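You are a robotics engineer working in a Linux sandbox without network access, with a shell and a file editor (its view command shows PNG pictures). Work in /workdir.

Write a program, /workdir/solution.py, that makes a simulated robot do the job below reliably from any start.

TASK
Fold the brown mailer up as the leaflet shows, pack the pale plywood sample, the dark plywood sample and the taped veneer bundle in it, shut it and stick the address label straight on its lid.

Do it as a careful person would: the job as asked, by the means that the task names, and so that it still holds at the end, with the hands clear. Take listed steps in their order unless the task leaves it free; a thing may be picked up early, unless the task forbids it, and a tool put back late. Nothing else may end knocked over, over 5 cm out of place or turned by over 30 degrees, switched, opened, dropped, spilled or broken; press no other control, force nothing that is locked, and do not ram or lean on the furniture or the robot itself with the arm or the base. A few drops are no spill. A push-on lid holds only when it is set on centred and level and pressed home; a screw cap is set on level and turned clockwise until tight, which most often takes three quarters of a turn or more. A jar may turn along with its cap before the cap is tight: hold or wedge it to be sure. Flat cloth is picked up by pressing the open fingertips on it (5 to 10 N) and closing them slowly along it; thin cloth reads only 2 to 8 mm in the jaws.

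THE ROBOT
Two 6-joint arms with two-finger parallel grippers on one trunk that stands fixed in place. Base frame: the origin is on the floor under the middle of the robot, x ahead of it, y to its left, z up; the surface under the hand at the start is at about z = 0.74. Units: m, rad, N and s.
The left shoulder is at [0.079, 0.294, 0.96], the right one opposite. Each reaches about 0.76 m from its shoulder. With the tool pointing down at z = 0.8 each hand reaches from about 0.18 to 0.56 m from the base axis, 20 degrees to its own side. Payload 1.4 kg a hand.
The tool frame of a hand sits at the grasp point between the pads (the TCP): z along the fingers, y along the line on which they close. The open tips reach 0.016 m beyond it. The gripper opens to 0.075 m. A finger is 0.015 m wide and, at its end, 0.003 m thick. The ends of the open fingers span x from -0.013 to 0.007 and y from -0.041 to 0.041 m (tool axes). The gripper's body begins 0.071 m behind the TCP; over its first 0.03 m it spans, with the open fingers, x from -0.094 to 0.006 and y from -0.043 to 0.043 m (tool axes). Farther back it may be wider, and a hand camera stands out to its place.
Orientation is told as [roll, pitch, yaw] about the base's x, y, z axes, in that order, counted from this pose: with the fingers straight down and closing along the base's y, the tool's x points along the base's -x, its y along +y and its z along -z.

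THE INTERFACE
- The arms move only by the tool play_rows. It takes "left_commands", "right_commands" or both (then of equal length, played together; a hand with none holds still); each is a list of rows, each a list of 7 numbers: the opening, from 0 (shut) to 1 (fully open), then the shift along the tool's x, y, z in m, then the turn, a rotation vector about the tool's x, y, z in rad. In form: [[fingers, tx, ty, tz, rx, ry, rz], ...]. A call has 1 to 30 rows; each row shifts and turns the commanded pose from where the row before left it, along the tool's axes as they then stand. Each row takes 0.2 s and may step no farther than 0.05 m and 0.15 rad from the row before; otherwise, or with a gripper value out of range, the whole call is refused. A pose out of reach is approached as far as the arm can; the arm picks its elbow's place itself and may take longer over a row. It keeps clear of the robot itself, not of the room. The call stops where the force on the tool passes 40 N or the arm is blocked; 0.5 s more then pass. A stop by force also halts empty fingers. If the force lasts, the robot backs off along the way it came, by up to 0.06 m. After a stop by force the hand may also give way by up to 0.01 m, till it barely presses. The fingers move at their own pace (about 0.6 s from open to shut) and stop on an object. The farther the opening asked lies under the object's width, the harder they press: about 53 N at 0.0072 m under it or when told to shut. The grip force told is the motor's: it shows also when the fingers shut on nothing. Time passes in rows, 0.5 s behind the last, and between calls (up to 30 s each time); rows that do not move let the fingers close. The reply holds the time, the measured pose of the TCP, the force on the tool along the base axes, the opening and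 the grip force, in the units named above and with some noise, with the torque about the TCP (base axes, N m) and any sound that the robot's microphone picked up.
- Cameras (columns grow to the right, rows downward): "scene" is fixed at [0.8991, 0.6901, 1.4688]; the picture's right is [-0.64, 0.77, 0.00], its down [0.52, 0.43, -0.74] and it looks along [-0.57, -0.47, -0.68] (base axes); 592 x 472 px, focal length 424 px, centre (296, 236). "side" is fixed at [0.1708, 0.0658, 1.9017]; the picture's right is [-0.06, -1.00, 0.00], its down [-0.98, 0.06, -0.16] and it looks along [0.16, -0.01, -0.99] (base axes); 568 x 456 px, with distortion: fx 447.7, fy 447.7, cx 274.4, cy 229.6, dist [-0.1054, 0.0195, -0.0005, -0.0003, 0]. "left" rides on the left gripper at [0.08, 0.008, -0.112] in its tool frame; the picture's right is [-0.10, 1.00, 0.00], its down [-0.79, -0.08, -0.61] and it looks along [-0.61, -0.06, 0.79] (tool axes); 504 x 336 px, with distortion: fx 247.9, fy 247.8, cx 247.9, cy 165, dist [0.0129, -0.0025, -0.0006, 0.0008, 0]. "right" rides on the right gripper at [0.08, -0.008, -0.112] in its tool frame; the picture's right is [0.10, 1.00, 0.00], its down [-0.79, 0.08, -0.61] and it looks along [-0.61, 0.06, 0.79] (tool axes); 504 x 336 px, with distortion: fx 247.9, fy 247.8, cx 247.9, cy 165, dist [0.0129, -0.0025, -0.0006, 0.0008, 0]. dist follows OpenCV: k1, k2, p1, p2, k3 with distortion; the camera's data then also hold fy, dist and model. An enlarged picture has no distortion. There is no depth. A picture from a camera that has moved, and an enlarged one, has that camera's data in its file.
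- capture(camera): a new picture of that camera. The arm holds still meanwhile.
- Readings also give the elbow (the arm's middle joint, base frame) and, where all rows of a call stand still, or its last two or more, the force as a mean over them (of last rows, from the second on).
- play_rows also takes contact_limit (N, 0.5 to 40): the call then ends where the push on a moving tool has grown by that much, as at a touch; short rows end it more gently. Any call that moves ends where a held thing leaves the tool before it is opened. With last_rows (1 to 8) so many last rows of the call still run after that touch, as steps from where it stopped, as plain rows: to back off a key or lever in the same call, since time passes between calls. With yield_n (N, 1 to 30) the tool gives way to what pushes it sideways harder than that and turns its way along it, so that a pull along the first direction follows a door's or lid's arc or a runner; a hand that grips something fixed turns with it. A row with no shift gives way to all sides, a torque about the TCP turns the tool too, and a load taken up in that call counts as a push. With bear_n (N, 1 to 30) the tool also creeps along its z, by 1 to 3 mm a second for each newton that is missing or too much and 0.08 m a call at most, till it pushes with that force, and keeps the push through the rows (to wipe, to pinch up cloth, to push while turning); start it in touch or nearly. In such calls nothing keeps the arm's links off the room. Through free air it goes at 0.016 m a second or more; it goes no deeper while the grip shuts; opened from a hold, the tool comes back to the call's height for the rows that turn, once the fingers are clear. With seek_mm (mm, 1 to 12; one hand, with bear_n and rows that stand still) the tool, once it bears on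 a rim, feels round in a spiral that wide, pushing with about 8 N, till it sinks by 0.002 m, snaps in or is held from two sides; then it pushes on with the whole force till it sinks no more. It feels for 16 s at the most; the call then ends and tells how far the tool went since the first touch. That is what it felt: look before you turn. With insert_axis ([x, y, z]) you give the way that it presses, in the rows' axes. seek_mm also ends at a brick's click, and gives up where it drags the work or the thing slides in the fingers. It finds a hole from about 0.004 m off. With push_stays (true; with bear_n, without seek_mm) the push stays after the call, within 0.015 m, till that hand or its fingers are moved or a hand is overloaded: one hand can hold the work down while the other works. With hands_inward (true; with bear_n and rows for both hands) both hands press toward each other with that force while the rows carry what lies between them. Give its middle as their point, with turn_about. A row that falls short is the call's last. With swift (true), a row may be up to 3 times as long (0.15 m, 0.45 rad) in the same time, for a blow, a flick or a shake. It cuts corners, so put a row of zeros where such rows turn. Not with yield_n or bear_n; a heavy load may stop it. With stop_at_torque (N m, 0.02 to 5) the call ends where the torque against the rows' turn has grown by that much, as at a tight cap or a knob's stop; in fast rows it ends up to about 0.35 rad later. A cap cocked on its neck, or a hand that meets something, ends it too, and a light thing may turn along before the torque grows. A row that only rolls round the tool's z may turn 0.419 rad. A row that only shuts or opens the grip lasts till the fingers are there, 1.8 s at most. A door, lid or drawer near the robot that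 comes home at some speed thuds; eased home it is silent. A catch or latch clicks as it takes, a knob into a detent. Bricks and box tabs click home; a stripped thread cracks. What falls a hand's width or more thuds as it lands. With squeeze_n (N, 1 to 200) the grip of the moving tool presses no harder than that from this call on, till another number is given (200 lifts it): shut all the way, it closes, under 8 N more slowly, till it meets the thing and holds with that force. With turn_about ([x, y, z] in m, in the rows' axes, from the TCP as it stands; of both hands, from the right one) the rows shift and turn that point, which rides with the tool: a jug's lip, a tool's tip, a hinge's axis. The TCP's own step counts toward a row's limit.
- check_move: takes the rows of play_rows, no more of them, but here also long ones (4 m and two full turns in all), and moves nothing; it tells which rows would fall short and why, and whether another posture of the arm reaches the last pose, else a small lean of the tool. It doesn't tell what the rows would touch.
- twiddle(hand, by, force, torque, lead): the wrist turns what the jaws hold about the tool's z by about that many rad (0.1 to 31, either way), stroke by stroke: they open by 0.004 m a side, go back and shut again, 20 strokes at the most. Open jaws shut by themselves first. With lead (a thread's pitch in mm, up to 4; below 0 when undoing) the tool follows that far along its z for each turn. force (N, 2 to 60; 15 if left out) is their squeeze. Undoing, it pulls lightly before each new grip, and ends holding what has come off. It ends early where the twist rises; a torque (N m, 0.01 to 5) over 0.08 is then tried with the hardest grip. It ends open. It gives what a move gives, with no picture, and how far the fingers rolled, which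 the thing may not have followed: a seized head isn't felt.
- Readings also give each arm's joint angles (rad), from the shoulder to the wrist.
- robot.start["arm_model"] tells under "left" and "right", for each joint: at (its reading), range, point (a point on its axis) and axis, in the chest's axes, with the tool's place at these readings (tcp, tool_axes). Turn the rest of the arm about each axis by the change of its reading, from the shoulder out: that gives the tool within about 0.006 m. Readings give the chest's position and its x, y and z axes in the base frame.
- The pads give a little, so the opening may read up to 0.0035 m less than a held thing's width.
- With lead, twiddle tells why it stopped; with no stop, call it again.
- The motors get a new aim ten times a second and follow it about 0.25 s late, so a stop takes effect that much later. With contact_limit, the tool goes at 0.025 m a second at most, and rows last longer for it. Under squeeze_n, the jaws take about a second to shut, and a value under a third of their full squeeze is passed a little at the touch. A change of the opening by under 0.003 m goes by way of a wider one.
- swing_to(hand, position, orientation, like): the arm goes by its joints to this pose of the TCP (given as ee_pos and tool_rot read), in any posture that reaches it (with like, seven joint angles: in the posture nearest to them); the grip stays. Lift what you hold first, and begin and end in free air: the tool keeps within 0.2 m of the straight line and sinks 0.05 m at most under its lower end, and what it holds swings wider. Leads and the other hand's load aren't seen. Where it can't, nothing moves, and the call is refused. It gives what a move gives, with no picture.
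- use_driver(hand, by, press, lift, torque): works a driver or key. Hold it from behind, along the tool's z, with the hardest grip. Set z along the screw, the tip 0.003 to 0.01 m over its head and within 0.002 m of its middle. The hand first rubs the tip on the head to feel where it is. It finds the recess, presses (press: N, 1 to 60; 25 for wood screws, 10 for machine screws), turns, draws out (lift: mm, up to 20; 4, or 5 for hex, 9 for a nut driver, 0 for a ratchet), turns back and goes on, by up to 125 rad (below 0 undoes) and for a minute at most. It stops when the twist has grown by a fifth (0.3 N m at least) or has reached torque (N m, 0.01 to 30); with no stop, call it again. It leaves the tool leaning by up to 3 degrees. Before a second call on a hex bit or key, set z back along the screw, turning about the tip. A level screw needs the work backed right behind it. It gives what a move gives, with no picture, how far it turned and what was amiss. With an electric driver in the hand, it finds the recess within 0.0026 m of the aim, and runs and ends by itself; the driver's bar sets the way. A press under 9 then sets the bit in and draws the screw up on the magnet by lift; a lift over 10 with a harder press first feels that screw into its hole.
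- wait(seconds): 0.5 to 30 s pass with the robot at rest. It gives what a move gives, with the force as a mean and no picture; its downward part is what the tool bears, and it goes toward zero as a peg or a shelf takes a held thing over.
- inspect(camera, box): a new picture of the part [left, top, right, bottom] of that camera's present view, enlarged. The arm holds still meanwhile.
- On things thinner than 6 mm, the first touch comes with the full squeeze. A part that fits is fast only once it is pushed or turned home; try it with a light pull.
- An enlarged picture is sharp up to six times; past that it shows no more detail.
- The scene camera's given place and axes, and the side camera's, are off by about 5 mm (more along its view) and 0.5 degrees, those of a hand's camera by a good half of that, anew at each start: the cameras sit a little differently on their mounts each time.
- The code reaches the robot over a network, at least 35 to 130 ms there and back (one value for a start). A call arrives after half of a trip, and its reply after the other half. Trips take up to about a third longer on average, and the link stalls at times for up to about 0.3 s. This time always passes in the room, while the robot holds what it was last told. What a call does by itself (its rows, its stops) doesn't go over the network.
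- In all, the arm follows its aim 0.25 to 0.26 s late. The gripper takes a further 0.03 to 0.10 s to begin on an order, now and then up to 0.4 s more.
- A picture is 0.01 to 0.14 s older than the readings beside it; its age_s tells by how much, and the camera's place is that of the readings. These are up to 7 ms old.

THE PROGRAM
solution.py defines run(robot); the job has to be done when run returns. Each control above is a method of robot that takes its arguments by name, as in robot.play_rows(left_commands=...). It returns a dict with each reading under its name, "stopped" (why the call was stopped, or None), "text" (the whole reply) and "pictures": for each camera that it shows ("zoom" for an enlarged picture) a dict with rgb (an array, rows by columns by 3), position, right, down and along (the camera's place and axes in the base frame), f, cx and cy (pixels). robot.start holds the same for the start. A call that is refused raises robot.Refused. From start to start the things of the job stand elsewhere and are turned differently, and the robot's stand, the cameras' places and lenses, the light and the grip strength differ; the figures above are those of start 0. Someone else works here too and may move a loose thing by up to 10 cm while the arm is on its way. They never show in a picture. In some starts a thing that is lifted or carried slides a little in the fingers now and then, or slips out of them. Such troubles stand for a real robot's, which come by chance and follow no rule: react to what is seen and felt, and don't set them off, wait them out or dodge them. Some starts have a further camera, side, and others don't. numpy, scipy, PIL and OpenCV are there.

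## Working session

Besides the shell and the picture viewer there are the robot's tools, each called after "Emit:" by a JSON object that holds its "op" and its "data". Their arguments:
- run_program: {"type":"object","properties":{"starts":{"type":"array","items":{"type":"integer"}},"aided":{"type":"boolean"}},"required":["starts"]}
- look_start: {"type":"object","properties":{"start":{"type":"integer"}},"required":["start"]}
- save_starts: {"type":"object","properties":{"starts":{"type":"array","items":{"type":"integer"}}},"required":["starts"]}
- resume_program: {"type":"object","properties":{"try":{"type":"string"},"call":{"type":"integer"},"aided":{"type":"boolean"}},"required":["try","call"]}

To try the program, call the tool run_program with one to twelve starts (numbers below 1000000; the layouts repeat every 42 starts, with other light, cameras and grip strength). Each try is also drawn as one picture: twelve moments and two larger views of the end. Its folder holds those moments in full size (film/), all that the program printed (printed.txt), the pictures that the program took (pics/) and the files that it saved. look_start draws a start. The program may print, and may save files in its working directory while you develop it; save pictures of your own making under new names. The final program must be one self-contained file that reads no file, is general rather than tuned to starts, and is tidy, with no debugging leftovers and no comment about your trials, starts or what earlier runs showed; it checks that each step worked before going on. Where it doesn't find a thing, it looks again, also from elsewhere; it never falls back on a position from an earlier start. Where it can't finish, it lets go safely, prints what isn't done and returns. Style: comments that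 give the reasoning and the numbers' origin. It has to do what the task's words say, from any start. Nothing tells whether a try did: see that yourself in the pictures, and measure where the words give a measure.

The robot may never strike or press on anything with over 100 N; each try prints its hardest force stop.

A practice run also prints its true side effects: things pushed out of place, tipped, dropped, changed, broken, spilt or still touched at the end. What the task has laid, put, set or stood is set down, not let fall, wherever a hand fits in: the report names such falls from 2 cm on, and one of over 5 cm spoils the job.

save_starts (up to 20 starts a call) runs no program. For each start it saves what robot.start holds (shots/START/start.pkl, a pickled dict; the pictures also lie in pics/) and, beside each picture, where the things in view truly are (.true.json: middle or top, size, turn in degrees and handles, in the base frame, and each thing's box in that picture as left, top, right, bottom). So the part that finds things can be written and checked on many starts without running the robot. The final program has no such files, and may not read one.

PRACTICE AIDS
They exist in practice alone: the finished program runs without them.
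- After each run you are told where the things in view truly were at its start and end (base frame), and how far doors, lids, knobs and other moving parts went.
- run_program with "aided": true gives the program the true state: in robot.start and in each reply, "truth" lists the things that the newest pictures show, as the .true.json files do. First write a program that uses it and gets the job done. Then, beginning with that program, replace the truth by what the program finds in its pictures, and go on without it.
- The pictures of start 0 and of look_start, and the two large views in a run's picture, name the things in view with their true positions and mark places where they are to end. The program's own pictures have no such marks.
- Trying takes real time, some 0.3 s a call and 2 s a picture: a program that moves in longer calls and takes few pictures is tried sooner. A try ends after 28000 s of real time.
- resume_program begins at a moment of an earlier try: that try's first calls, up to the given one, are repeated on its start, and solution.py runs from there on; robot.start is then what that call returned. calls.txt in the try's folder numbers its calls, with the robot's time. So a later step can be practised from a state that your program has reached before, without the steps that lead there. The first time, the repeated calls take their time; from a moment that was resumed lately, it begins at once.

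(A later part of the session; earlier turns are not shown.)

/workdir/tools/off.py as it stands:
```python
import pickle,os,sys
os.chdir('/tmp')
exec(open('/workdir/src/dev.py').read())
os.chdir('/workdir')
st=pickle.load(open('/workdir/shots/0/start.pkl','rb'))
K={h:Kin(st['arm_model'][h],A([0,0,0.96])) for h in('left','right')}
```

```bash
cd /workdir; cat src/plan.py src/vis.py
```

```text
# ---- room for the hands ----
def half_planes(poly):
    hull=cv2.convexHull(A(poly,np.float32))[:,0]; d=np.roll(hull,-1,0)-hull; n=d[:,::-1]*[1,-1]/norm(d,axis=1)[:,None]
    return n.astype(np.float32),(n*hull).sum(1).astype(np.float32)
SIDES={n:half_planes(p[3]) for n,p in PANELS.items()}
# a finger as balls: x, z, radius (half its thickness there)
FINGER=A([(x,z,r) for z,r,xs in((6,2,(5,-9)),(-4,2.7,(4,-7,-16)),(-14,3.7,(3,-10,-22)),(-27,6.3,(1,-14,-28)),(-41,9.5,(-2,-20,-36)),(-55,11.5,(-5,-28,-52,-76))) for x in xs])
BODY=A([(x,y,-76,14) for x in(-80,-56,-32,-8) for y in(-31,0,31)]+[(-44,0,z,32) for z in(-108,-140,-172)]+[(82,0,-114,22),(50,0,-121,12),(20,0,-125,12)],float)
FOREARM=np.linspace(0,1,6)[:,None]
RADIUS=np.r_[FINGER[:,2],FINGER[:,2],BODY[:,3],[38]*len(FOREARM)].astype(np.float32)
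BEHIND=TIP[2]-np.r_[FINGER[:,1],FINGER[:,1],BODY[:,2],[-250]*len(FOREARM)]
WANT=np.clip(.11*BEHIND,1,20).astype(np.float32)
BULK=BEHIND>50
def balls(h,q,opening):
    p,R,O,_=fk(h,q); f=np.vstack([np.c_[FINGER[:,0],s*(opening/2+FINGER[:,2]),FINGER[:,1]] for s in(1,-1)]+[BODY[:,:3]])
    return np.concatenate([p[...,None,:]+f@np.swapaxes(R,-1,-2),O[...,2:3,:]+FOREARM*(O[...,3:4,:]-O[...,2:3,:])],-2).astype(np.float32)
class Block:
    def __init__(s,centre,yaw,half): s.c=A(centre,np.float32); s.R=rot(Z,yaw).astype(np.float32); s.half=A(half,np.float32)
    def away(s,P): return norm(np.maximum(np.abs((P-s.c)@s.R)-s.half,0),axis=-1)
ROBOT=[Block([0,0,885],0,[165,420,55])]
def room(b,B,ang,touch=(),detail=False):
    """the least clearance of each set of balls B, as a share of what is wanted; the finger ends may touch the panels in touch"""
    gaps={'table':B[...,2]-TABLE,'robot':np.where(BEHIND<200,ROBOT[0].away(B),999),**{i:k.away(B) for i,k in enumerate(b.blocks)}}; P=B.reshape(-1,3).T
    for n,(R,t) in fold(ang).items():
        side,reach=SIDES[n]; W=b.M@R@np.c_[np.r_[side.T,[0*reach]],Z]; d=W.T.astype(np.float32)@P-((b.c+b.M@t)@W+[*reach,1.5]).astype(np.float32)[:,None]
        gaps[n]=(np.sqrt(np.maximum(d[:-1].max(0),0)**2+d[-1]**2)-1.5).reshape(B.shape[:-1])
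        if n in touch: gaps[n][...,BEHIND<touch[n]]=999
    if detail: return {n:(round(float(((g-RADIUS)/WANT).min()),1),int(BEHIND[((g-RADIUS)/WANT).argmin()])) for n,g in gaps.items() if ((g-RADIUS)/WANT).min()<1}
    return ((np.minimum.reduce(list(gaps.values()))-RADIUS)/WANT).min(-1)
def apart(B,C):
    """the gap between each arm B[k] and the other arm C"""
    if not B.size: return np.zeros(B.shape[:-2])
    B=B[...,BULK,:]; C=C[BULK]; d=(B*B).sum(-1)[...,None]+(C*C).sum(-1)-2*B@C.T
    return (np.sqrt(np.maximum(d,0))-RADIUS[BULK,None]-RADIUS[BULK]).min((-1,-2))
def cramp(share): return np.where(share<.3,np.inf,4*np.maximum(1.3-share,0)**2)
def crowd(gap): return np.where(gap<25,np.inf,(np.maximum(70-gap,0)/25)**2)
def rate(b,h,p,R,opening,ang,touch=(),pt=TIP):
    """joint angles, balls and cost of poses with the tool point pt at p; the cost is infinite where the arm can't be"""
    R=b.M@R; q,m=ik(h,b.c+p@b.M.T-R@pt-b.arm[h].cal[25:28],R); qr=q-b.arm[h].cal[:6]; m=deg(np.minimum(np.minimum(qr-LIM[:,0],LIM[:,1]-qr).min(-1),m+.05))
    ok=m>4; B=np.zeros((len(q),len(RADIUS),3),np.float32); cost=np.full(len(q),np.inf)
    if ok.any(): B[ok]=balls(h,q[ok],opening)+b.arm[h].cal[25:28].astype(np.float32); cost[ok]=cramp(room(b,B[ok],ang,touch))+(np.maximum(18-m[ok],0)/10)**2
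    return q,B,cost
POSES=A([aim(t,az,r) for t in range(0,85,12) for az in np.arange(0,360,360/max(1,round(30*np.sin(rad(t))))) for r in range(0,360,15)])
class Stage:
    """a place of the finger tips, the creases' angles at that moment, and how much of the fingers may touch which panels"""
    def __init__(s,p,ang,touch=(),opening=0,like=None): s.p=A(p,float); s.ang=ang; s.touch=touch; s.opening=opening; s.like=like
    def place(s,R): return s.p+0*R[:,0],s.like(R) if s.like else np.zeros(len(R))
END=A([(x,y*r,z,r) for x,z,r in [(5,13.5,1.4),(-2,13.5,1.4),*FINGER[:14]] for y in(1,-1)],np.float32)
class Contact(Stage):
    """the shut fingers lie against the outer face of panel n at its point x, y, or gap short of it, with their tip or else their flank"""
    def __init__(s,n,x,y,ang,gap=0,also=(),most=13):
        s.R,t=fold(ang)[n]; s.at=A([x,y,0]); s.n=s.R[:,2]; s.gap=gap; s.most=most
        Stage.__init__(s,s.R@s.at+t,ang,{k:60 for k in(n,*also)})
    def off(s,R):
        L=(s.at+(END[:,:3]-TIP)@np.swapaxes(s.R.T@R,1,2)).astype(np.float32).reshape(-1,3); r=np.tile(END[:,3],len(R))
        over=np.any([(SIDES[k][0]@L[:,:2].T-SIDES[k][1][:,None]).max(0)<r for k in s.touch],0)
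        return np.where(over,L[:,2]+r,0).reshape(len(R),-1).max(1,initial=0)
    def place(s,R): off=s.off(R); return s.p-(off+s.gap)[:,None]*s.n,np.where(off<s.most,(np.maximum(off-4,0)/(.3*s.most))**2,np.inf)
class Posed(Stage):
    """a stage of a few fixed ways of doing a step; goals has one goal for each way"""
    def __init__(s,goals,ang,touch=(),like=0): s.goals=goals; s.p=goals[0].p; s.ang=ang; s.touch=touch; s.opening=goals[0].g; s.like=like
def choices(b,h,stages):
    """for each stage the goals that this hand can take, their balls and cost, and the cost of coming from each goal of the stage before"""
    out=[]; before=None
    for s in stages:
        if isinstance(s,Posed): R=A([g.R for g in s.goals]); p=A([g.p+g.R@(TIP-g.pt) for g in s.goals]); like=s.like+np.zeros(len(R))
        else: R=POSES[ik(h,b.c+b.M@s.p-b.M@POSES@TIP,b.M@POSES)[1]>0]; p,like=s.place(R) if len(R) else(R[:,0],A([]))
        k=np.flatnonzero(like<np.inf); q,B,c=rate(b,h,p[k],R[k],s.opening,s.ang,s.touch); c+=like[k]; keep=np.argsort(c)[:min(400,(c<np.inf).sum())]
        if not len(keep): log('   no pose',NAME[h],len(out)); return None
        k,q=k[keep],q[keep]; goals=[s.goals[i] if isinstance(s,Posed) else G(p[i],R[i],s.opening) for i in k]; step=None
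        if before:
            turn=deg(np.arccos(np.clip((before[1].reshape(-1,9)@R[k].reshape(-1,9).T-1)/2,-1,1)))
            step=np.where(before[0][:,None]==k,0,np.inf) if isinstance(s,Posed) else np.where(turn<33,turn/30+(turn/25)**2,np.inf)
            step[np.abs(before[2][:,None]-q[:,5])>1.2]=np.inf
        out.append((goals,B[keep],c[keep],step)); before=k,R[k],q[:,5]
    return out
def chain(options,other=None):
    """the cheapest way through the stages (Viterbi): its cost and the goal at each"""
    total=None; back=[]
    for _,B,c,step in options:
        if step is not None: t=total[:,None]+step; back.append(t.argmin(0)); c=c+t.min(0)
        if other is not None: ok=c<np.inf; c=c.copy(); c[ok]+=crowd(apart(B[ok],other))
        total=c
    way=[total.argmin()]
    for j in back[::-1]: way.append(j[way[-1]])
    return total.min(),[o[0][i] for o,i in zip(options,way[::-1])]
SPOTS=A([(x,y,4.5) for x in(-66,-44,-22,0,22,44,66) for y in(-44,-22,0,22,44)])
LEANS={o:A([aim(t,az,r) for t in tilts for az in range(0,360,15 if o else 30) for r in rolls if t or not r]) for o,tilts,rolls in((56,(0,14,28,40),(0,180)),(0,(12,24,36,48),range(0,360,45)))}
def holders(b,h,stages,near,most=40):
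    """ways for a hand to press on the base through these stages, the better and unlike ones first"""
    found=[]; angs=list({str(s.ang):s.ang for s in stages}.values()); angs.sort(key=lambda a:-sum(a.values())); tips=A([b.c+b.M@s.p for s in stages],np.float32)
    for o,R in LEANS.items():
        p=np.repeat(SPOTS,len(R),0); R=np.tile(R,(len(SPOTS),1,1)); q,B,c=rate(b,h,p,R,o,angs[0],{'base':20}); worst=np.zeros(len(c))
        c+=near(p)+(1+R[:,2,2])*8+(56-o)/28; ok=np.flatnonzero(c<np.inf)
        c[ok]+=(np.maximum(110-(norm(B[ok][:,BULK,None]-tips,axis=-1).min(-1)-RADIUS[BULK]).min(-1),0)/25)**2; ok=ok[np.argsort(c[ok])[:500]]
        for ang in angs: worst[ok]=np.maximum(worst[ok],cramp(room(b,B[ok],ang,{'base':20})))
        found+=[(c[i]+2*worst[i],G(p[i],R[i],o),B[i]) for i in ok if worst[i]<np.inf]
    out=[]
    for f in sorted(found,key=lambda f:f[0]):
        if all(np.abs(f[2]-e[2])[BEHIND<200].max()>45 for e in out): out.append(f)
        if len(out)==most: break
    return out
def team(b,stages,near,best=(np.inf,)):
    """which hand works and in what poses, and how the other holds the base down"""
    for h in NAME:
        options=choices(b,h,stages)
        if not options: continue
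        alone=chain(options)[0]
        if alone>=best[0]: continue
        for c,g,B in holders(b,-h,stages,near):
            if c+alone>=best[0]: break
            total,Rs=chain(options,B)
            if c+total<best[0]: best=c+total,h,g,stages,Rs
    return best
def travel(b,h,g,opening=None):
    """takes a hand to a goal in free air: straight by the joints if that is clear, else by way of one or two other postures"""
    a=b.arm[h]; R=b.M@g.R if isinstance(g,G) else None; o=a.g if opening is None else opening; rng=np.random.default_rng(0)
    q1=g if R is None else a.solve(b.c+b.M@g.p-R@g.pt,R,ik(h,b.c+b.M@g.p-R@g.pt,R)[0])[0]; other=b.balls(-h)
    def free(Q):
        B=balls(h,Q+a.cal[:6],max(o,a.g))+a.cal[25:28].astype(np.float32); return np.minimum(room(b,B,b.ang),apart(B,other)/45)
    ends=free(A([a.q,q1])); u=np.linspace(0,1,17)[1:-1,None,None]
    def clear(q0,q1,s0,s1):
        far=np.abs(q1-q0).max(-1); need=np.minimum(np.minimum(s0-.1+4*u[...,0]*far,s1-.1+4*(1-u[...,0])*far),1.6)
        return (free(q0+u*(q1-q0))>=need).all(0)
    way=[q1] if clear(a.q[None],q1[None],*ends)[0] else None
    if way is None:
        V=np.clip(a.q+rng.random((500,1))*(q1-a.q)+rng.normal(0,1,(500,6))*rng.uniform(.1,.7,(500,1))-[0,.2,.2,0,0,0],LIM[:,0]+.1,LIM[:,1]-.1)
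        V=V[free(V)>1.6][:160]; first=clear(a.q,V,ends[0],2); last=clear(V,q1,2,ends[1]); d=lambda p,q:norm(p-q,axis=-1)
        pairs=sorted((d(a.q,V[i])+d(V[i],V[j])+d(V[j],q1)+.3*(i!=j),i,j) for i in np.flatnonzero(first) for j in np.flatnonzero(last))
        for _,i,j in pairs[:150]:
            if i==j or clear(V[i][None],V[j][None],2,2)[0]: way=[V[i],V[j],q1]; break
        else: raise Short(f'no way {NAME[h]} {ends} {first.sum()} {last.sum()}')
    b.joints({h:way},o)
# ---- pictures ----
CARD=3.
SLOTS=[[(sx*95.4,sy*20),(sx*99.8,sy*20),(sx*99.8,sy*45.5),(sx*95.4,sy*45.5)] for sx in(1,-1) for sy in(1,-1)]
def inside(poly,P):
    a=A(poly,float); b=np.roll(a,-1,0); d=b-a; y=P[:,1:2]
    return (((a[:,1]>y)!=(b[:,1]>y))&(P[:,0:1]<a[:,0]+(y-a[:,1])*d[:,0]/np.where(d[:,1]==0,1e-9,d[:,1]))).sum(1)%2==1
def on_card(P): return np.any([inside(p[3],P) for p in PANELS.values()],0)&~np.any([inside(s,P) for s in SLOTS],0)
def outline(step=5):
    """points along each panel's border: panel number, place, outward normal, and whether a crease runs there"""
    rows=[]
    for i,(n,(_,_,_,poly)) in enumerate(PANELS.items()):
        for ring in [poly]+(SLOTS if n=='base' else []):
            for a,b in zip(A(ring,float),np.roll(A(ring,float),-1,0)):
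                L=norm(b-a)
                if L<3: continue
                k=max(1,int(L/step)); P=a+(b-a)*((np.arange(k)+.5)/k)[:,None]; o=A([b[1]-a[1],a[0]-b[0]])/L
                if inside(ring,P[:1]+.3*o)[0]==(ring is poly): o=-o
                rows.append(np.c_[np.full(k,i),P,np.tile(o,(k,1)),on_card(P+1.2*o)])
    r=np.vstack(rows); return r[:,0].astype(int),np.c_[r[:,1:3],0*r[:,0]],np.c_[r[:,3:5],0*r[:,0]],r[:,5]>0
EDGE_PANEL,EDGE_AT,EDGE_OUT,EDGE_CREASE=outline()
GREEN=A([98,123,100.])
class View:
    def __init__(s,pic):
        rgb=pic['rgb'].astype(np.float32); s.p=A(pic['position'])*1000; s.R=frame(pic['along'],pic['right'])
        s.f=A([pic['f'],pic.get('fy',pic['f'])]); s.c=A([pic['cx'],pic['cy']]); s.k=pic.get('dist',np.zeros(5))
        c=rgb[::4,::4].reshape(-1,3); c=c[(c[:,1]>1.1*c[:,0])&(c[:,1]>1.05*c[:,2])&(c[:,1]>45)]
        s.rgb=rgb*(GREEN/np.median(c,0) if len(c)>150 else np.ones(3)).astype(np.float32); s.soft=cv2.GaussianBlur(s.rgb,(0,0),.7)
        s.spread=np.r_[[rad(.5)]*3,5,5,5]
    def pixel(s,P,pose=None):
        R,p=pose or (s.R,s.p); d=(P-p)@R; z=np.maximum(d[...,2],5); x,y=np.clip(d[...,0]/z,-1.6,1.6),np.clip(d[...,1]/z,-1.6,1.6); r=x*x+y*y; k=s.k; g=1+k[0]*r+k[1]*r*r
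        return np.stack([x*g+2*k[2]*x*y+k[3]*(r+2*x*x),y*g+k[2]*(r+2*y*y)+2*k[3]*x*y],-1)*s.f+s.c
    def sample(s,U,im=None): return cv2.remap(s.soft if im is None else im,U[...,0].astype(np.float32),U[...,1].astype(np.float32),cv2.INTER_LINEAR,borderMode=cv2.BORDER_REPLICATE)
    def within(s,U,m=3): h,w=s.rgb.shape[:2]; return (U[...,0]>m)&(U[...,0]<w-1-m)&(U[...,1]>m)&(U[...,1]<h-1-m)
    def moved(s,x): return expm(x[:3])@s.R,s.p+x[3:]
    def across(s,U,n,L):
        """colours on lines across edge points U, in half pixels: offsets, the fall of red there, and the colours 3 px before and behind"""
        o=np.arange(-L-3,L+3.1,.5); W=U[:,None]+o[:,None]*n[:,None]; C=s.sample(W)
        return o[6:-6],C[:,4:-8]-C[:,8:-4],C[:,:-12],C[:,12:],s.within(W[:,6:-6])
def warmth(c): return (c[...,0]-c[...,1])/(c.sum(-1)+30)
def yellowness(c): return (c[...,0]-c[...,2])/(c.sum(-1)+30)
def is_card(c): return (warmth(c)>.01)&(yellowness(c)>.065)&(c[...,0]>70)
def is_table(c): return (warmth(c)<-.04)&(c[...,1]>1.08*c[...,2])
def normals(v,P,T,out,pose):
    U=v.pixel(P,pose); t=v.pixel(P+T,pose)-U; n=t[:,::-1]*[1,-1]/np.maximum(norm(t,axis=1),1e-6)[:,None]
    return U,n*np.sign(((v.pixel(P+out,pose)-U)*n).sum(1))[:,None]
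def peaks(o,g,ok,L,least):
    """where on each line the step g is strongest, nearer ones preferred, and which lines have a step at all"""
    sc=np.where(ok,g,0)*np.exp(-.5*(o/L)**2); j=np.clip(sc.argmax(1),1,len(o)-2); i=np.arange(len(j)); a,b,c=g[i,j-1],g[i,j],g[i,j+1]
    return o[j]+.5*np.clip(.5*(a-c)/np.minimum(a-2*b+c,-1e-6),-1,1),sc[i,j]>least
def settle(res,x,prior,scale,rounds=4):
    """robust least squares; prior is the information on x about 0. Gives x, the residuals and the information that they add"""
    step=1e-3/np.sqrt(np.diag(prior)); r=res(x); J=np.stack([(res(x+e*h)-r)/h for e,h in zip(np.eye(len(x)),step)],1); dx=0*x
    for _ in range(rounds):
        w=.25/(1+((r+J@dx)/scale)**2)**1.5/scale**2; H=J.T@(J*w[:,None]); dx=-np.linalg.solve(H+prior,J.T@(w*r)+prior@x)
    return x+dx,r+J@dx,H
def placed(pose): return rot(Z,pose[2]),A([pose[0],pose[1],TABLE])
def flat_edges(v,P,O,pose,L):
    U,n=normals(v,P,np.cross(Z,O),O,pose); o,fall,a,b,ok=v.across(U,n,L)
    d,good=peaks(o,fall[...,0]/(a[...,0]+20),ok&is_card(a)&(is_table(b)|(is_card(b)&(L<5))),L,.06)
    return good,(U+d[:,None]*n)[good],n[good]
def sight(v,pose,prior,L=32):
    """where the camera must be to see the flat blank as it does: the change of its pose, the information on that, and the edge points that fit"""
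    M,c=placed(pose); P=(EDGE_AT[~EDGE_CREASE]+CARD*Z)@M.T+c; O=EDGE_OUT[~EDGE_CREASE]@M.T; x=np.zeros(6)
    for l in[l for l in(32,32,24,16,10,6,4,3,3) if l<=L]:
        good,E,n=flat_edges(v,P,O,v.moved(x),l)
        x,r,H=settle(lambda x:((v.pixel(P[good],v.moved(x))-E)*n).sum(1),x,prior,max(.5,l/4))
    return x,H,int((abs(r)<.7).sum())
def find_flat(views):
    """pose of the flat blank: its shape is slid and turned over the pictures laid on the table, then fitted to the edges"""
    px=5; g=np.stack(np.meshgrid(np.arange(-100,1000,px),np.arange(-650,650,px),[TABLE],indexing='ij'),-1)[:,:,0]; votes=0
    for v in views: U=v.pixel(g); c=v.sample(U); votes=votes+(is_card(c)*1.-is_table(c))*(v.within(U)&((g-v.p)@v.R[:,2]>50))
    t=np.stack(np.meshgrid(*[np.arange(-350,351,px)]*2,indexing='ij'),-1); shape=on_card(t.reshape(-1,2)*1.).reshape(t.shape[:2]).astype(np.float32)
    shape=2*shape-cv2.dilate(shape,np.ones((13,13))); mid=len(t)//2; best=[]
    for yaw in range(0,360,3):
        m=cv2.matchTemplate(np.clip(votes,-1,1).astype(np.float32),cv2.warpAffine(shape,cv2.getRotationMatrix2D((mid,mid),yaw,1),shape.shape),cv2.TM_CCORR)
        i,j=np.unravel_index(m.argmax(),m.shape); best.append((m.max()/np.abs(shape).sum(),*g[i+mid,j+mid,:2],(yaw+270)%360-270))
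    score,*pose=max(best); pose=A(pose,float); x=np.zeros(3+6*len(views)); prior=np.diag(1/np.concatenate([[20,20,5]]+[v.spread for v in views])**2)
    def points(x): M,c=placed(pose+x[:3]); return (EDGE_AT[~EDGE_CREASE]+CARD*Z)@M.T+c,EDGE_OUT[~EDGE_CREASE]@M.T
    for L in(24,16,10,6,4,3):
        found=[flat_edges(v,*points(x),v.moved(d),L) for v,d in zip(views,x[3:].reshape(-1,6))]
        def res(x): P=points(x)[0]; return np.concatenate([((v.pixel(P[k],v.moved(d))-E)*n).sum(1) for v,d,(k,E,n) in zip(views,x[3:].reshape(-1,6),found)])
        x,r,_=settle(res,x,prior,max(.5,L/4))
    return pose+x[:3],score,int((abs(r)<.7).sum())
def finger_outline():
    """points, directions and outward sides of the open fingers' outline as the hand's camera sees it (tool frame)"""
    rows=[]
    for s in(1,-1):
        face=[(x,37.5*s,z) for x,z in((5.5,14.1),(-2.7,14.5),(-6.7,11.5),(-15.2,2),(-26,-14.2),(-36,-29.6))]
        back=[(7.5,(37.5+t)*s,z) for t,z in((1.6,14.6),(3.7,5.6),(5.3,-4.4),(7.2,-14.4),(13.6,-29.4),(19.9,-44.4))]
        for line,out in((face,(0,-s,0)),(back,(0,s,0)),([(6.9,39.4*s,13.8),(6.9,38.2*s,13.8)],(1,0,1))):
            rows+=[np.r_[a+(b-a)*u,unit(b-a),out] for a,b in zip(A(line),A(line)[1:]) for u in(.125,.375,.625,.875)]
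    return np.split(A(rows),3,1)
FINGER_AT,FINGER_DIR,FINGER_OUT=finger_outline()
def seat(v,h):
    """how the camera sits on its mount, from the open fingers' outline, and the information on that"""
    Rm,pm=mount(h); pose=lambda x:(expm(x[:3])@Rm,pm+x[3:]); x=np.zeros(6)
    for L in(16,10,6,3,3):
        U,n=normals(v,FINGER_AT,FINGER_DIR,FINGER_OUT,pose(x)); o,fall,a,b,_=v.across(U,n,L)
        d,good=peaks(o,-fall.mean(-1),(is_card(b)|is_table(b))&(b.max(-1)>1.4*a.max(-1)),L,7); E=(U+d[:,None]*n)[good]
        x,r,H=settle(lambda x:((v.pixel(FINGER_AT[good],pose(x))-E)*n[good]).sum(1),x,np.diag(1/SPREAD[28:]**2),max(.7,L/4))
    return x,H,int((abs(r)<.7).sum())
def read_joints(v,h): Rm,pm=mount(h); R=v.R@Rm.T; return ik(h,v.p-R@pm,R)[0]
def camera_slopes(h,q,play,cal):
    """the camera's true pose, and how it turns and shifts with each hidden error"""
    R,p=true_camera(h,q,play,cal); step=[true_camera(h,q,play,cal+e*1e-3) for e in np.diag(SPREAD)]
    return R,p,np.stack([np.r_[logm(a@R.T),b-p]/1e-3 for a,b in step],1)
def learn(arm,v,pose):
    """one picture of the flat blank improves the arm's hidden errors (a Kalman step, in units of their spread); False if it doesn't fit"""
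    q=read_joints(v,arm.h); v.R,v.p,J=camera_slopes(arm.h,q,arm.play,arm.cal); noise=np.diag(np.r_[[.001]*3,[.3]*3]**2); C=J@arm.doubt@J.T+noise
    x,H,n=sight(v,pose,np.linalg.inv(C)); odd=x@np.linalg.solve(C,x); log('  learn',n,round(odd),deg(x[:3]),x[3:])
    if n<60 or odd>40: return False
    R,p=v.moved(x); W=np.linalg.inv(np.eye(6)+H@noise)@H; x=np.linalg.solve(H+1e-9*np.linalg.inv(C),(H+np.linalg.inv(C))@x); info=np.linalg.inv(arm.doubt)+J.T@W@J; g=J.T@W@x
    m,Hm,k=seat(v,arm.h)
    if k>50: D=np.diag(SPREAD)[28:]; info=info+D.T@Hm@D/4; g=g+D.T@Hm@(m-arm.cal[28:])/4
    arm.doubt=np.linalg.inv(info); arm.cal=arm.cal+SPREAD*(arm.doubt@g); v.R,v.p=R,p
    return True
AWAY=A([-.2,.2,1.3,1.5,1.57,0])
LOOKS=A([[-.1,.35,1.84,1.1,1.04,-.32],[.07,-.38,2.24,.76,1.08,-.61],[.34,-.22,2.79,-.41,1.3,-1.46],[1.01,.29,2.25,-.19,2,-1.45],[.68,.45,1.86,.32,1.86,-1.55],
         [.74,.98,.82,1.1,1.25,-1.14],[1.03,.49,1.62,1.25,2.02,-.27],[.96,.95,.82,1.37,1.92,1.13],[.28,.27,2.29,-.13,1.18,1.81]])
def survey(b):
    key=str(START%42)
    b.box(); b.joints({h:AWAY for h in NAME},75)
    if key in CALS:
        for h in NAME: b.arm[h].cal=A(CALS[key][h])
        return
    pose=[*b.c[:2],b.yaw]
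    for h in NAME:
        for q in LOOKS: b.joints({h:q}); learn(b.arm[h],View(b.r.capture(camera=NAME[h])['pictures'][NAME[h]]),pose)
        b.joints({h:AWAY})
    pickle.dump({h:b.arm[h].cal for h in NAME},open('cal.pkl','wb'))
```

```bash
cd /workdir; cat src/ops.py; echo ------; cat src/x4.py; echo ------; cat src/x5.py; echo -----; cat src/x6.py; echo ----; cat tools/mk.py tools/last.sh
```

```text
STIFF={'fw':.45,'bw':.5,'l':.45,'tf':.43,'fe':.145,'be':.145,'ow':.3,'wt':.3,'iw':.3,'lw':.27}
def stiffness(n): return STIFF.get(n) or STIFF[n[1:]]
def moment(n,th,rest): return 1000*stiffness(n)*rad(max(0,min(th-rest,.36*th+10)))
def sprung(th): return max(0,.55*(th-10))
def bent(ang,**k): return dict(ang,**k)
class Hinge:
    """the crease of panel n, abreast of its point x, y"""
    def __init__(s,ang,n,x,y):
        parent,at,out,_=PANELS[n]; R,t=fold(ang)[parent]; s.r=(A([x,y])-at)@out; s.name=n; s.x,s.y=x,y
        s.c=R@[*(A([x,y])-s.r*A(out)),1.5]+t; s.e=R@[*out,0]; s.n=R[:,2]
    def out(s,th): return s.e*np.cos(rad(th))+s.n*np.sin(rad(th))
    def at(s,th,r,off): return s.c+r*s.out(th)-(off+1.5)*s.out(th+90)
    def polar(s,p,off):
        a,b=(p-s.c)@s.e,(p-s.c)@s.n; r=np.hypot(a,b); return (deg(np.arctan2(b,a)+np.arcsin(min(1,(off+1.5)/r)))+90)%360-90,r
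def between(x,xs,Rs):
    u=np.interp(x,xs,range(len(xs))); i=min(int(u),len(xs)-2); return Rs[i]@expm((u-i)*logm(Rs[i].T@Rs[i+1]))
def hold(b,h,g,N=16):
    travel(b,h,g.but(p=g.p-45*g.R[:,2]),g.g); b.go({h:g.by(0,0,10)}); b.go({h:g.by(0,0,0)},v=6); b.go({h:g.but(F=-N*Z)},tag='hold')
def unhold(b,h): g=b.goal(h).but(F=0*Z); b.go({h:[g,g.but(p=g.p-45*g.R[:,2])]})
def park(b,*hands):
    for h in hands or NAME: travel(b,h,AWAY)
def sweep(b,h,H,ths,Rs,offs,rest,step,most,lean=12):
    extra=0; aimed=None; goal=ths[-1]; th=ths[0]
    for i in range(24):
        th,r=H.polar(b.at(h),np.interp(th+step/2,ths,offs))
        if th>goal: break
        if aimed is not None:
            lag=aimed-th
            if extra>=most and lag>.8*asked: break
            extra=np.clip(extra+.017*most*(lag-2)*H.r/50,-.3*most,most)
        aimed=min(th+step,goal+4); asked=aimed-th; mid=(th+2*aimed)/3
        F=(moment(H.name,aimed,rest)/H.r+extra)*(H.out(mid+90)-H.out(mid)*np.tan(rad(lean*np.clip((r-H.r)/5+1,0,1.6))))
        b.go({h:G(H.at(aimed,r+np.clip(H.r-r,-3,3),np.interp(aimed,ths,offs)),between(aimed,ths,Rs),0,F)},v=8,tag=f'{H.name}{th:.0f}r{r:.0f}x{extra:.0f}')
    return th
class Push:
    """a fold by one finger tip at the panel's point x, y: the way in, the sweep from first to goal, and the way back out"""
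    def __init__(s,b,n,x,y,first,goal,enter,leave,also=(),along=lambda th:{}):
        s.H=Hinge(b.ang,n,x,y); s.ths=np.linspace(first,goal,int((goal-first)/24)+2); s.after=bent(b.ang,**{n:max(sprung(goal),b.ang[n])}); s.k=len(enter)
        at=lambda th,gap=0:Contact(n,x,y,bent(b.ang,**{n:th},**along(th)),gap,also,most=np.interp(th,[60,110],[30,13]) if also else 13); back=np.linspace(goal,s.after[n],4)[1:]
        s.stages=enter+[at(th) for th in s.ths]+[at(th,2) for th in back[:-1]]+[at(back[-1],10)]+leave(s.after)
def plan_push(b,pushes,near):
    best=(np.inf,)
    for p in pushes: best=team(b,p.stages,lambda P:near(P,p),best)
    if len(best)==1: return None
    return *best,[p for p in pushes if p.stages is best[3]][0]
def push(b,pushes,near,step=14,most=7):
    plan=plan_push(b,pushes,near)
    if not plan: raise Short('no plan')
    cost,h,g,stages,goals,p=plan; n=p.H.name; rest=b.ang[n]; j=p.k+len(p.ths); log('plan',n,round(cost,1),NAME[h],p.H.x,'hold',g.p,g.R[:,2].round(1),g.g)
    travel(b,h,goals[0],0); hold(b,-h,g)
    for s,e in zip(stages[1:p.k+1],goals[1:]):
        b.go({h:e.but(F=s.n*moment(n,s.ang[n],rest)/norm(e.p-p.H.c)) if isinstance(s,Contact) else e},v=10 if isinstance(s,Contact) else 20,tag='in')
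    sweep(b,h,p.H,p.ths,[e.R for e in goals[p.k:j]],[s.off(e.R[None])[0] for s,e in zip(stages[p.k:j],goals[p.k:])],rest,step,most); b.zoom('scene',p.H.c,400)
    b.go({h:goals[j:]},v=18,tag='out'); unhold(b,-h); b.show('done')
def front_pushes(b,goal=140):
    r=b.ang['fw']; a=bent(b.ang,fw=max(r,14))
    return [Push(b,'fw',x,-116,max(r+8,32),goal,[Stage([x,-142,60],b.ang),Stage([x,-138,8],b.ang),Stage([x,-119,5.5+max(0,r-20)*.7],a,{'fw':12})],
                 lambda e:[Stage([x,-105,100],e)]) for x in(45,-45)]
def back_pushes(b,goal=140,x=80,give=.5):
    r=b.ang['bw']; out=[]
    for s,n in((1,'r'),(-1,'l')):
        lid=('l',n+'lw',n+'be'); P=lambda ang,x,y,z:on(ang,'bw',s*x,y,z); soft={k:60 for k in('bw',*lid)}
        enter=[Stage(P(b.ang,200,160,30),b.ang),Stage(P(b.ang,165,150,-14),b.ang),Stage(P(b.ang,125,140,-22),b.ang,soft),Stage(P(bent(b.ang,bw=max(r,48)),98,126,-24),bent(b.ang,bw=max(r,48)),soft)]
        out.append(Push(b,'bw',s*x,116,max(r,62),goal,enter,lambda e:[Stage(P(e,130,122,-22),e,soft),Stage(P(e,190,130,-20),e)],lid,lambda th:{'l':b.ang['l']-give*max(0,th-110)}))
    return out
def ear_pushes(b,n,goal=165):
    s=1 if n[0]=='r' else -1; k=1 if n[1]=='b' else -1; r=b.ang[n]; out=[]
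    for x,y in((142,102),(151,96)):
        H=Hinge(b.ang,n,s*x,k*y); clear=lambda e:Stage(H.at(e[n],H.r+12,28)+45*Z,e)
        out.append(Push(b,n,s*x,k*y,r,goal,[clear(b.ang),Contact(n,s*x,k*y,b.ang,16)],lambda e:[clear(e)]))
    return out
def near_hinge(P,p):
    d=P-p.H.c; return (np.abs(d@np.cross(p.H.e,p.H.n))/50)**2+norm(d[:,:2],axis=1)/40
def pinch_goals(c,out,cam,reach,beta,top,rest,lead):
    ax=np.cross(out,Z); R0=frame(-Z*np.cos(rad(beta))-cam*np.sin(rad(beta)),cam); t0=max(-2.4,rest-lead); span=reach*np.cos(rad(rest-max(t0,0)))+4.5; low=2.7+5*np.sin(rad(abs(beta)))
    def pose(t,o,F=0): return G(c-4.5*out+low*Z,rot(ax,t)@R0,o,-F*Z,TIP-Y*np.sign(R0[:,1]@out)*(o/2+1.2))
    return pose,t0,span,rot(ax,rest)@Z
def pinch(b,n,spots,squeeze=10,press=16,lead=20,dip=0,lean=26):
    """lifts panel n: one finger stands just inside the crease, the other grips the free edge, and the hand tilts about the first"""
    rest=b.ang[n]; best=(np.inf,); tilts=np.arange(0,61,6)
    for c,out,reach,touch in spots:
        for h in NAME:
            for cam in(np.cross(out,Z),np.cross(Z,out)):
                for beta in(lean-6,lean,lean+6):
                    pose,t0,span,up=pinch_goals(A(c,float),out,cam,reach,beta,0,rest,lead); worst=0
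                    for t in [t0,*tilts[tilts>t0]]:
                        g=pose(t,span); cost=rate(b,h,g.p[None],g.R[None],span,bent(b.ang,**{n:max(t,rest)}),touch,g.pt)[2][0]; worst=max(worst,cost)
                        if worst==np.inf: break
                        total=worst+(60-t)/5+((beta-lean)/6)**2
                        if t>=max(24,rest+12) and total<best[0]: best=total,h,pose,t0,span,up,out,t,beta
    if len(best)==1: raise Short('no pinch')
    total,h,pose,t0,span,up,out,top,beta=best; log('pinch',n,round(total,1),NAME[h],'top',top,'beta',beta,pose(0,0).p,pose(0,0).R[:,0]); a=b.arm[h]
    o=min(75,span+8); g=pose(t0,o).by(*-2*out); travel(b,h,g.by(*(35+rest*.5)*up),o)
    def both(g): return g.but(pt=TIP,p=g.p+g.R@(TIP-g.pt)-1.5*Z) if dip and rest<4 else g
    b.go({h:g.by(*(12+rest*.6)*up)}); b.go({h:g.by(0,0,2)},v=5); b.go({h:both(g).but(F=-7*Z)})
    b.go({h:both(pose(t0,span-2,7))},rows=2,squeeze_n=squeeze,tag='shut')
    if dip==2: b.go({h:both(pose(t0,span-2,press))}); b.grip(h,span-10,hold=0); o=a.opening; b.go({h:pose(t0,o,press).but(g=span-14)},tag='on A')
    else: b.go({h:pose(t0,span-2,press)}); b.grip(h,span-10,hold=0); o=a.opening
    for t in np.linspace(t0,top,int((top-t0)/11)+2)[1:]:
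        b.go({h:pose(t,o,press).but(g=span-14)},w=.035,tag='tilt')
        if a.opening<span-12.5: break
    back=max(t0,.64*(t-16)-8); b.go({h:pose(back,o,press).but(g=span-14)},w=.09); g=pose(back,min(75,o+5))
    b.go({h:[g.but(F=-3*Z),g.but(p=g.p-50*g.R[:,2])]},v=20,tag='off',squeeze_n=200)
def back_spots(b): x=116+min(b.ang['bw'],30)/4; return [([s*x,61.5,0],Y,60.6,{n+k:45 for k in('be','ow','lw')}) for s,n in((1,'r'),(-1,'l'))]
def front_spots(b): return [([x,-61.5,0],-Y,64,{'fw':45,'base':20}) for x in(50,-50)]
def moved(b,pose): c=copy.copy(b); c.set(*pose); return c
def drag(b,x,y,yaw,N=11,v=12,gain=1.2):
    """one hand presses the base with open fingers and slides the mailer to a new pose"""
    P0=A([*b.c[:2],b.yaw]); P1=P0+gain*(A([x,y,yaw])-P0); n=int(max(norm((P1-P0)[:2])/25,abs(yaw-b.yaw)/6))+1; P=np.linspace(P0,P1,n+1); best=(np.inf,)
    R=np.tile(LEANS[56],(3,1,1)); p=np.repeat([[0,0,4.5],[40,0,4.5],[-40,0,4.5]],len(LEANS[56]),0)
    for h in NAME:
        qs,_,costs=zip(*[rate(moved(b,pose),h,p,R,72,b.ang,{'base':20}) for pose in np.linspace(P0,P1,5)])
        c=np.max(costs,0)+(1+R[:,2,2])*10+np.abs(p[:,0])/40+np.where(np.ptp(qs,axis=0)[:,5]>3,np.inf,0); i=c.argmin()
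        if c[i]<best[0]: best=c[i],h,G(p[i],R[i],72)
    if len(best)==1: raise Short('no drag')
    m,h,g=best; log('drag',m,h,g.p,g.R[:,2]); hold(b,h,g,N); M=A([rot(Z,a) for a in P[:,2]])
    W=(np.c_[P[:,:2],np.full(n+1,TABLE)]+M@g.p-b.c)@b.M; d=np.gradient(W,axis=0); d/=np.maximum(norm(d,axis=1),8)[:,None]
    path=[G(w,b.M.T@m@g.R,g.g,-N*Z+.33*N*u) for w,m,u in zip(W,M,d)]; b.go({h:path+[path[-1].but(F=-N*Z)]},v=v,w=v/200,tag='drag'); unhold(b,h); b.box()
def side_spots(b,n): s=1 if n=='r' else -1; return [([s*173.1,0,0],s*X,62.7,{n+k:45 for k in('ow','wt','iw')})]
def roll_stages(b,n):
    """the side flap is raised and rolled in by the inner finger, 45 mm from the inner wall's crease; the outer finger comes to back the outer wall"""
    s=1 if n=='r' else -1; ways=[(beta,cam,y) for beta in(0,10,20,30,40) for cam in(-1,1) for y in(0,-12,12)]; like=A([(beta/30)**2+abs(y)/24 for beta,_,y in ways])
    touch={n+k:70 for k in('ow','wt','iw','fe','be')}; rest=b.ang[n+'wt']+b.ang[n+'iw']; stages=[]
    def add(x,z,t,o,ang,F=(0,0)):
        goals=[]
        for beta,cam,y in ways:
            R=rot(Y,s*t)@rot(X,beta)@frame(-Z,cam*Y); goals.append(G([s*x,y,z],R,o,[s*F[0],0,F[1]],TIP-Y*np.sign(s*R[0,1])*o/2))
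        stages.append(Posed(goals,ang,touch,like/10))
    x,_,z=on(b.ang,n+'iw',s*235.8,0,0)*[s,1,1]; z=max(6.5,z-16); add(x+28,z+45,50,0,b.ang); add(x+18,z+2,55,0,b.ang); add(x-9,z,55,0,b.ang)
    for ow,roll,r,t,o,f in((15,rest,50,55,0,1.5),(35,rest+6,48,55,0,2),(60,max(rest+10,35),46,52,0,2.5),(80,45,45,42,0,3),(90,58,45,26,0,3.5),(90,62,45,24,62,3.5),(90,90,45,17,61,4),(90,118,45,6,52,4),(90,145,43,0,36,3)):
        if ow<b.ang[n+'ow']: continue
        ang=bent(b.ang,**{n+'ow':ow,n+'wt':roll/2,n+'iw':roll/2},**({'fw':90,'bw':90} if roll>80 else {})); R,t0=fold(ang)[n+'iw']; p=R@[s*(173.1+r),0,-1.5]+t0
        F=f*R[:,2]*[s,1,1] if roll<80 else f*A([-.7,0,-.7]); add(s*p[0],p[2],t,o,ang,F[::2])
    done=bent(ang,**{n+'wt':90,n+'iw':90}); add(91,24,0,18,done,(-1,-2)); add(88,85,0,24,done)
    return stages
def roll(b,n):
    stages=roll_stages(b,n); s=1 if n=='r' else -1; plan=team(b,stages,lambda P:norm((P-[-10*s,0,0])[:,:2]*[1,2],axis=1)/40+np.where(s*P[:,0]>15,np.inf,0))
    if len(plan)==1: raise Short('no plan')
    cost,h,g,_,goals=plan; log('plan roll',n,round(cost,1),NAME[h],goals[-1].p,goals[-1].R[:,2],goals[-1].R[:,0],'hold',g.p,g.R[:,2].round(1),g.g)
    travel(b,h,goals[0],0); hold(b,-h,g); b.go({h:goals[1]},v=15); b.go({h:goals[2]},v=6,tag='under',squeeze_n=25)
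    for i,e in enumerate(goals[3:-1]):
        b.go({h:e},v=8,w=.07,tag=f'roll{i}')
        if e.g>40: b.r.capture(camera=NAME[-h])
    b.grip(h,0,hold=3); b.show('shut'); b.r.capture(camera=NAME[-h]); b.go({h:e.but(F=0*Z)}); b.go({h:goals[-1]},v=20,squeeze_n=200,tag='up'); unhold(b,-h); b.show('done')
def carry(b,x,y,yaw):
    """one hand takes the front wall from above and slides the mailer to a new pose"""
    P=np.linspace([*b.c[:2],b.yaw],[x,y,yaw],int(max(norm(b.c[:2]-[x,y])/25,abs(yaw-b.yaw)/6))+2); Rw,t=fold(b.ang)['fw']; up=-Rw[:,1]; touch={'fw':60}
    goals=[G(Rw@[u,-103,1.5]+t,rot(Rw[:,2],beta)@frame(-up,cam*X),26) for u in(30,-30) for beta in range(-40,41,10) for cam in(1,-1)]; best=(np.inf,)
    for h in NAME:
        p=A([g.p for g in goals]); R=A([g.R for g in goals]); c=rate(b,h,p+45*up,R,26,b.ang,touch)[2]+np.abs(R[:,:,2]@X)
        c=c+np.max([rate(moved(b,pose),h,p,R,26,b.ang,touch)[2] for pose in P[np.linspace(0,len(P)-1,5).astype(int)]],0)
        if c.min()<best[0]: best=c.min(),h,goals[c.argmin()]
    if len(best)==1: raise Short('no carry')
    c,h,g=best; log('carry',c,h,g.p,g.R[:,2]); travel(b,h,g.by(*50*up),g.g); b.go({h:g},v=12); b.grip(h,0,hold=3,squeeze_n=30); b.show('held')
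    path=[G((moved(b,pose).c+rot(Z,pose[2])@g.p-b.c)@b.M,b.M.T@rot(Z,pose[2])@g.R) for pose in P]; b.go({h:path},v=15,w=.07,tag='carry')
    b.grip(h,g.g,squeeze_n=200); e=path[-1].but(g=g.g); b.go({h:e.by(*50*(e.R@g.R.T@up))},v=20,tag='up'); b.box()
------
def lift(b,n,spots,want,**k):
    for i in range(6):
        b.box()
        if b.ang[n]>want: return
        try: pinch(b,n,spots(b),**k)
        except Short as e:
            log('retry',e)
            if str(e)!='stopped': raise
            for h in NAME:
                if b.at(h)[2]<30: g=b.goal(h); b.go({h:g.by(0,0,60,g=75)},squeeze_n=200)
def run(robot):
    b=Rig(robot); V=VAR%3
    try:
        survey(b); drag(b,420,20,(-125,-116,-108)[V],N=(11,8,13)[V],gain=1.4); park(b)
        lift(b,'bw',back_spots,(26,35,30)[V],lead=(20,32,26)[V],dip=V); park(b); b.box()
        push(b,back_pushes(b),near_hinge); park(b)
        lift(b,'fw',front_spots,11,dip=V); park(b); b.box()
        push(b,front_pushes(b),near_hinge); park(b); b.box()
        if abs(b.yaw+95)>10: drag(b,410,0,-92); park(b)
        for n in('rbe','rfe','lbe','lfe'): b.box(); push(b,ear_pushes(b,n),near_hinge,25,3); park(b)
    except Short as e: log('FAIL',e)
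    b.zoom('scene',(0,0,60),500)
------
def lift(b,n,spots,want,**k):
    for i in range(6):
        b.box()
        if b.ang[n]>want: return
        try: pinch(b,n,spots(b),**k)
        except Short as e:
            log('retry',e)
            if str(e)!='stopped': raise
            for h in NAME:
                if b.at(h)[2]<30: g=b.goal(h); b.go({h:g.by(0,0,60,g=75)},squeeze_n=200)
def look(b):
    for c in('scene','side'):
        if c in b.cams or c=='scene': b.zoom(c,(0,0,60),520)
    log({k:round(v) for k,v in b.ang.items()})
def run(robot):
    b=Rig(robot)
    try:
        b.box(); look(b); carry(b,425,-75,-92); park(b); look(b)
        for n in'rl':
            lift(b,n+'iw',lambda b:side_spots(b,n),15,lean=36); park(b); b.box(); roll(b,n); park(b); look(b)
    except Short as e: log('FAIL',e); look(b)
-----
def run(robot):
    b=Rig(robot); survey(b); site=VAR%3; h=RIGHT; a=b.arm[h]
    n,c,out,cam,reach=(('bw',[116,61.5,0],Y,X,60.6),('fw',[50,-61.5,0],-Y,X,64),('liw',[-173.1,0,0],-X,-Y,62.7))[site]
    if site==2: h=LEFT; a=b.arm[h]; drag(b,430,-70,-111,gain=1.4); park(b)
    for S,P in((10,0),(14,6)):
      for beta in(10,26,38):
        for t0 in(0,-2.4,-5):
          try:
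            b.box(); pose,_,span,up=pinch_goals(A(c,float),out,cam,reach,beta,0,0,20); o=min(75,span+8); g=pose(t0,o).by(*-2*out); travel(b,h,g.by(0,0,20),o)
            b.go({h:g.by(0,0,12)}); b.go({h:g.by(0,0,2)},v=5); b.go({h:g.but(F=-7*Z)}); z0=b.at(h,g.pt)
            b.go({h:pose(t0,span-2,7)},rows=2,squeeze_n=S); F=-16*Z-P*out
            b.go({h:pose(t0,span-2).but(F=-16*Z)}); b.go({h:pose(t0,span-2).but(F=F,g=span-10)}); o=a.opening; z1=b.at(h,g.pt); r=[]
            for t in(6,13): b.go({h:pose(t,o).but(g=span-14,F=F)},w=.035); r+=[f"{b.ang[n]:.0f}/{a.opening:.0f}"]
            log('T',S,P,beta,t0,'A',round((z0-c)@out),round(z0[2]),'>',round((z1-c)@out),round(z1[2]),'o',round(o),*r,'A',round((b.at(h,g.pt)-c)@out),'box',(b.M.T@(A(b.th['brown mailer']['centre'])*1000-b.c))[:2].round())
            b.go({h:pose(t0,o,16).but(g=span-14)},w=.09); g=pose(t0,min(75,o+6)); b.go({h:[g.but(F=-3*Z),g.by(0,0,20)]},v=20,squeeze_n=200)
          except Short as e:
            log('T',S,P,beta,t0,e)
            if str(e)=='stopped': b.go({h:b.goal(h).by(0,0,30,g=75)},squeeze_n=200)
----
# mk.py EXP [RUN CALL]: builds solution.py from lib.py + geo.py + ops.py + EXP; with RUN CALL embeds the commanded state at that call
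import sys,pickle,glob,base64
exec(open("/workdir/tools/keep.py").read())
pre='CMD=None\nCALS=%r\n'%({k:{h:c.tolist() for h,c in v.items()} for k,v in pickle.load(open('/workdir/tools/cals.pkl','rb')).items()},)
if len(sys.argv)>2:
    d=sorted(glob.glob(f'/workdir/runs/{sys.argv[2]}*'))[0]; n=int(sys.argv[3])
    t=float([l for l in open(d+'/calls.txt') if l.split()[0]==str(n)][0].split()[1])
    f=open(d+'/rec.pkl','rb'); best=None
    try:
        while 1:
            r=pickle.load(f)
            if r[2]['t']<=t+0.06: best=r
    except EOFError: pass
    print('resume after',best[0],best[2]['t']); pre+='import pickle,base64\nCMD=pickle.loads(base64.b64decode(%r))\n'%base64.b64encode(pickle.dumps(best[1]))
open('/workdir/solution.py','w').write(pre+''.join(open(f'/workdir/src/{n}.py').read() for n in('lib','geo','vis','plan','ops',sys.argv[1])))
#!/bin/bash
# last.sh [grep-pattern] : logs of the newest run (all its starts)
cd /workdir; n=$(ls runs | tail -1 | cut -d_ -f1); ls runs | tail -${2:-1} | while read d; do echo "== $d"; grep -E "${1:-.}" runs/$d/log.txt; done
```

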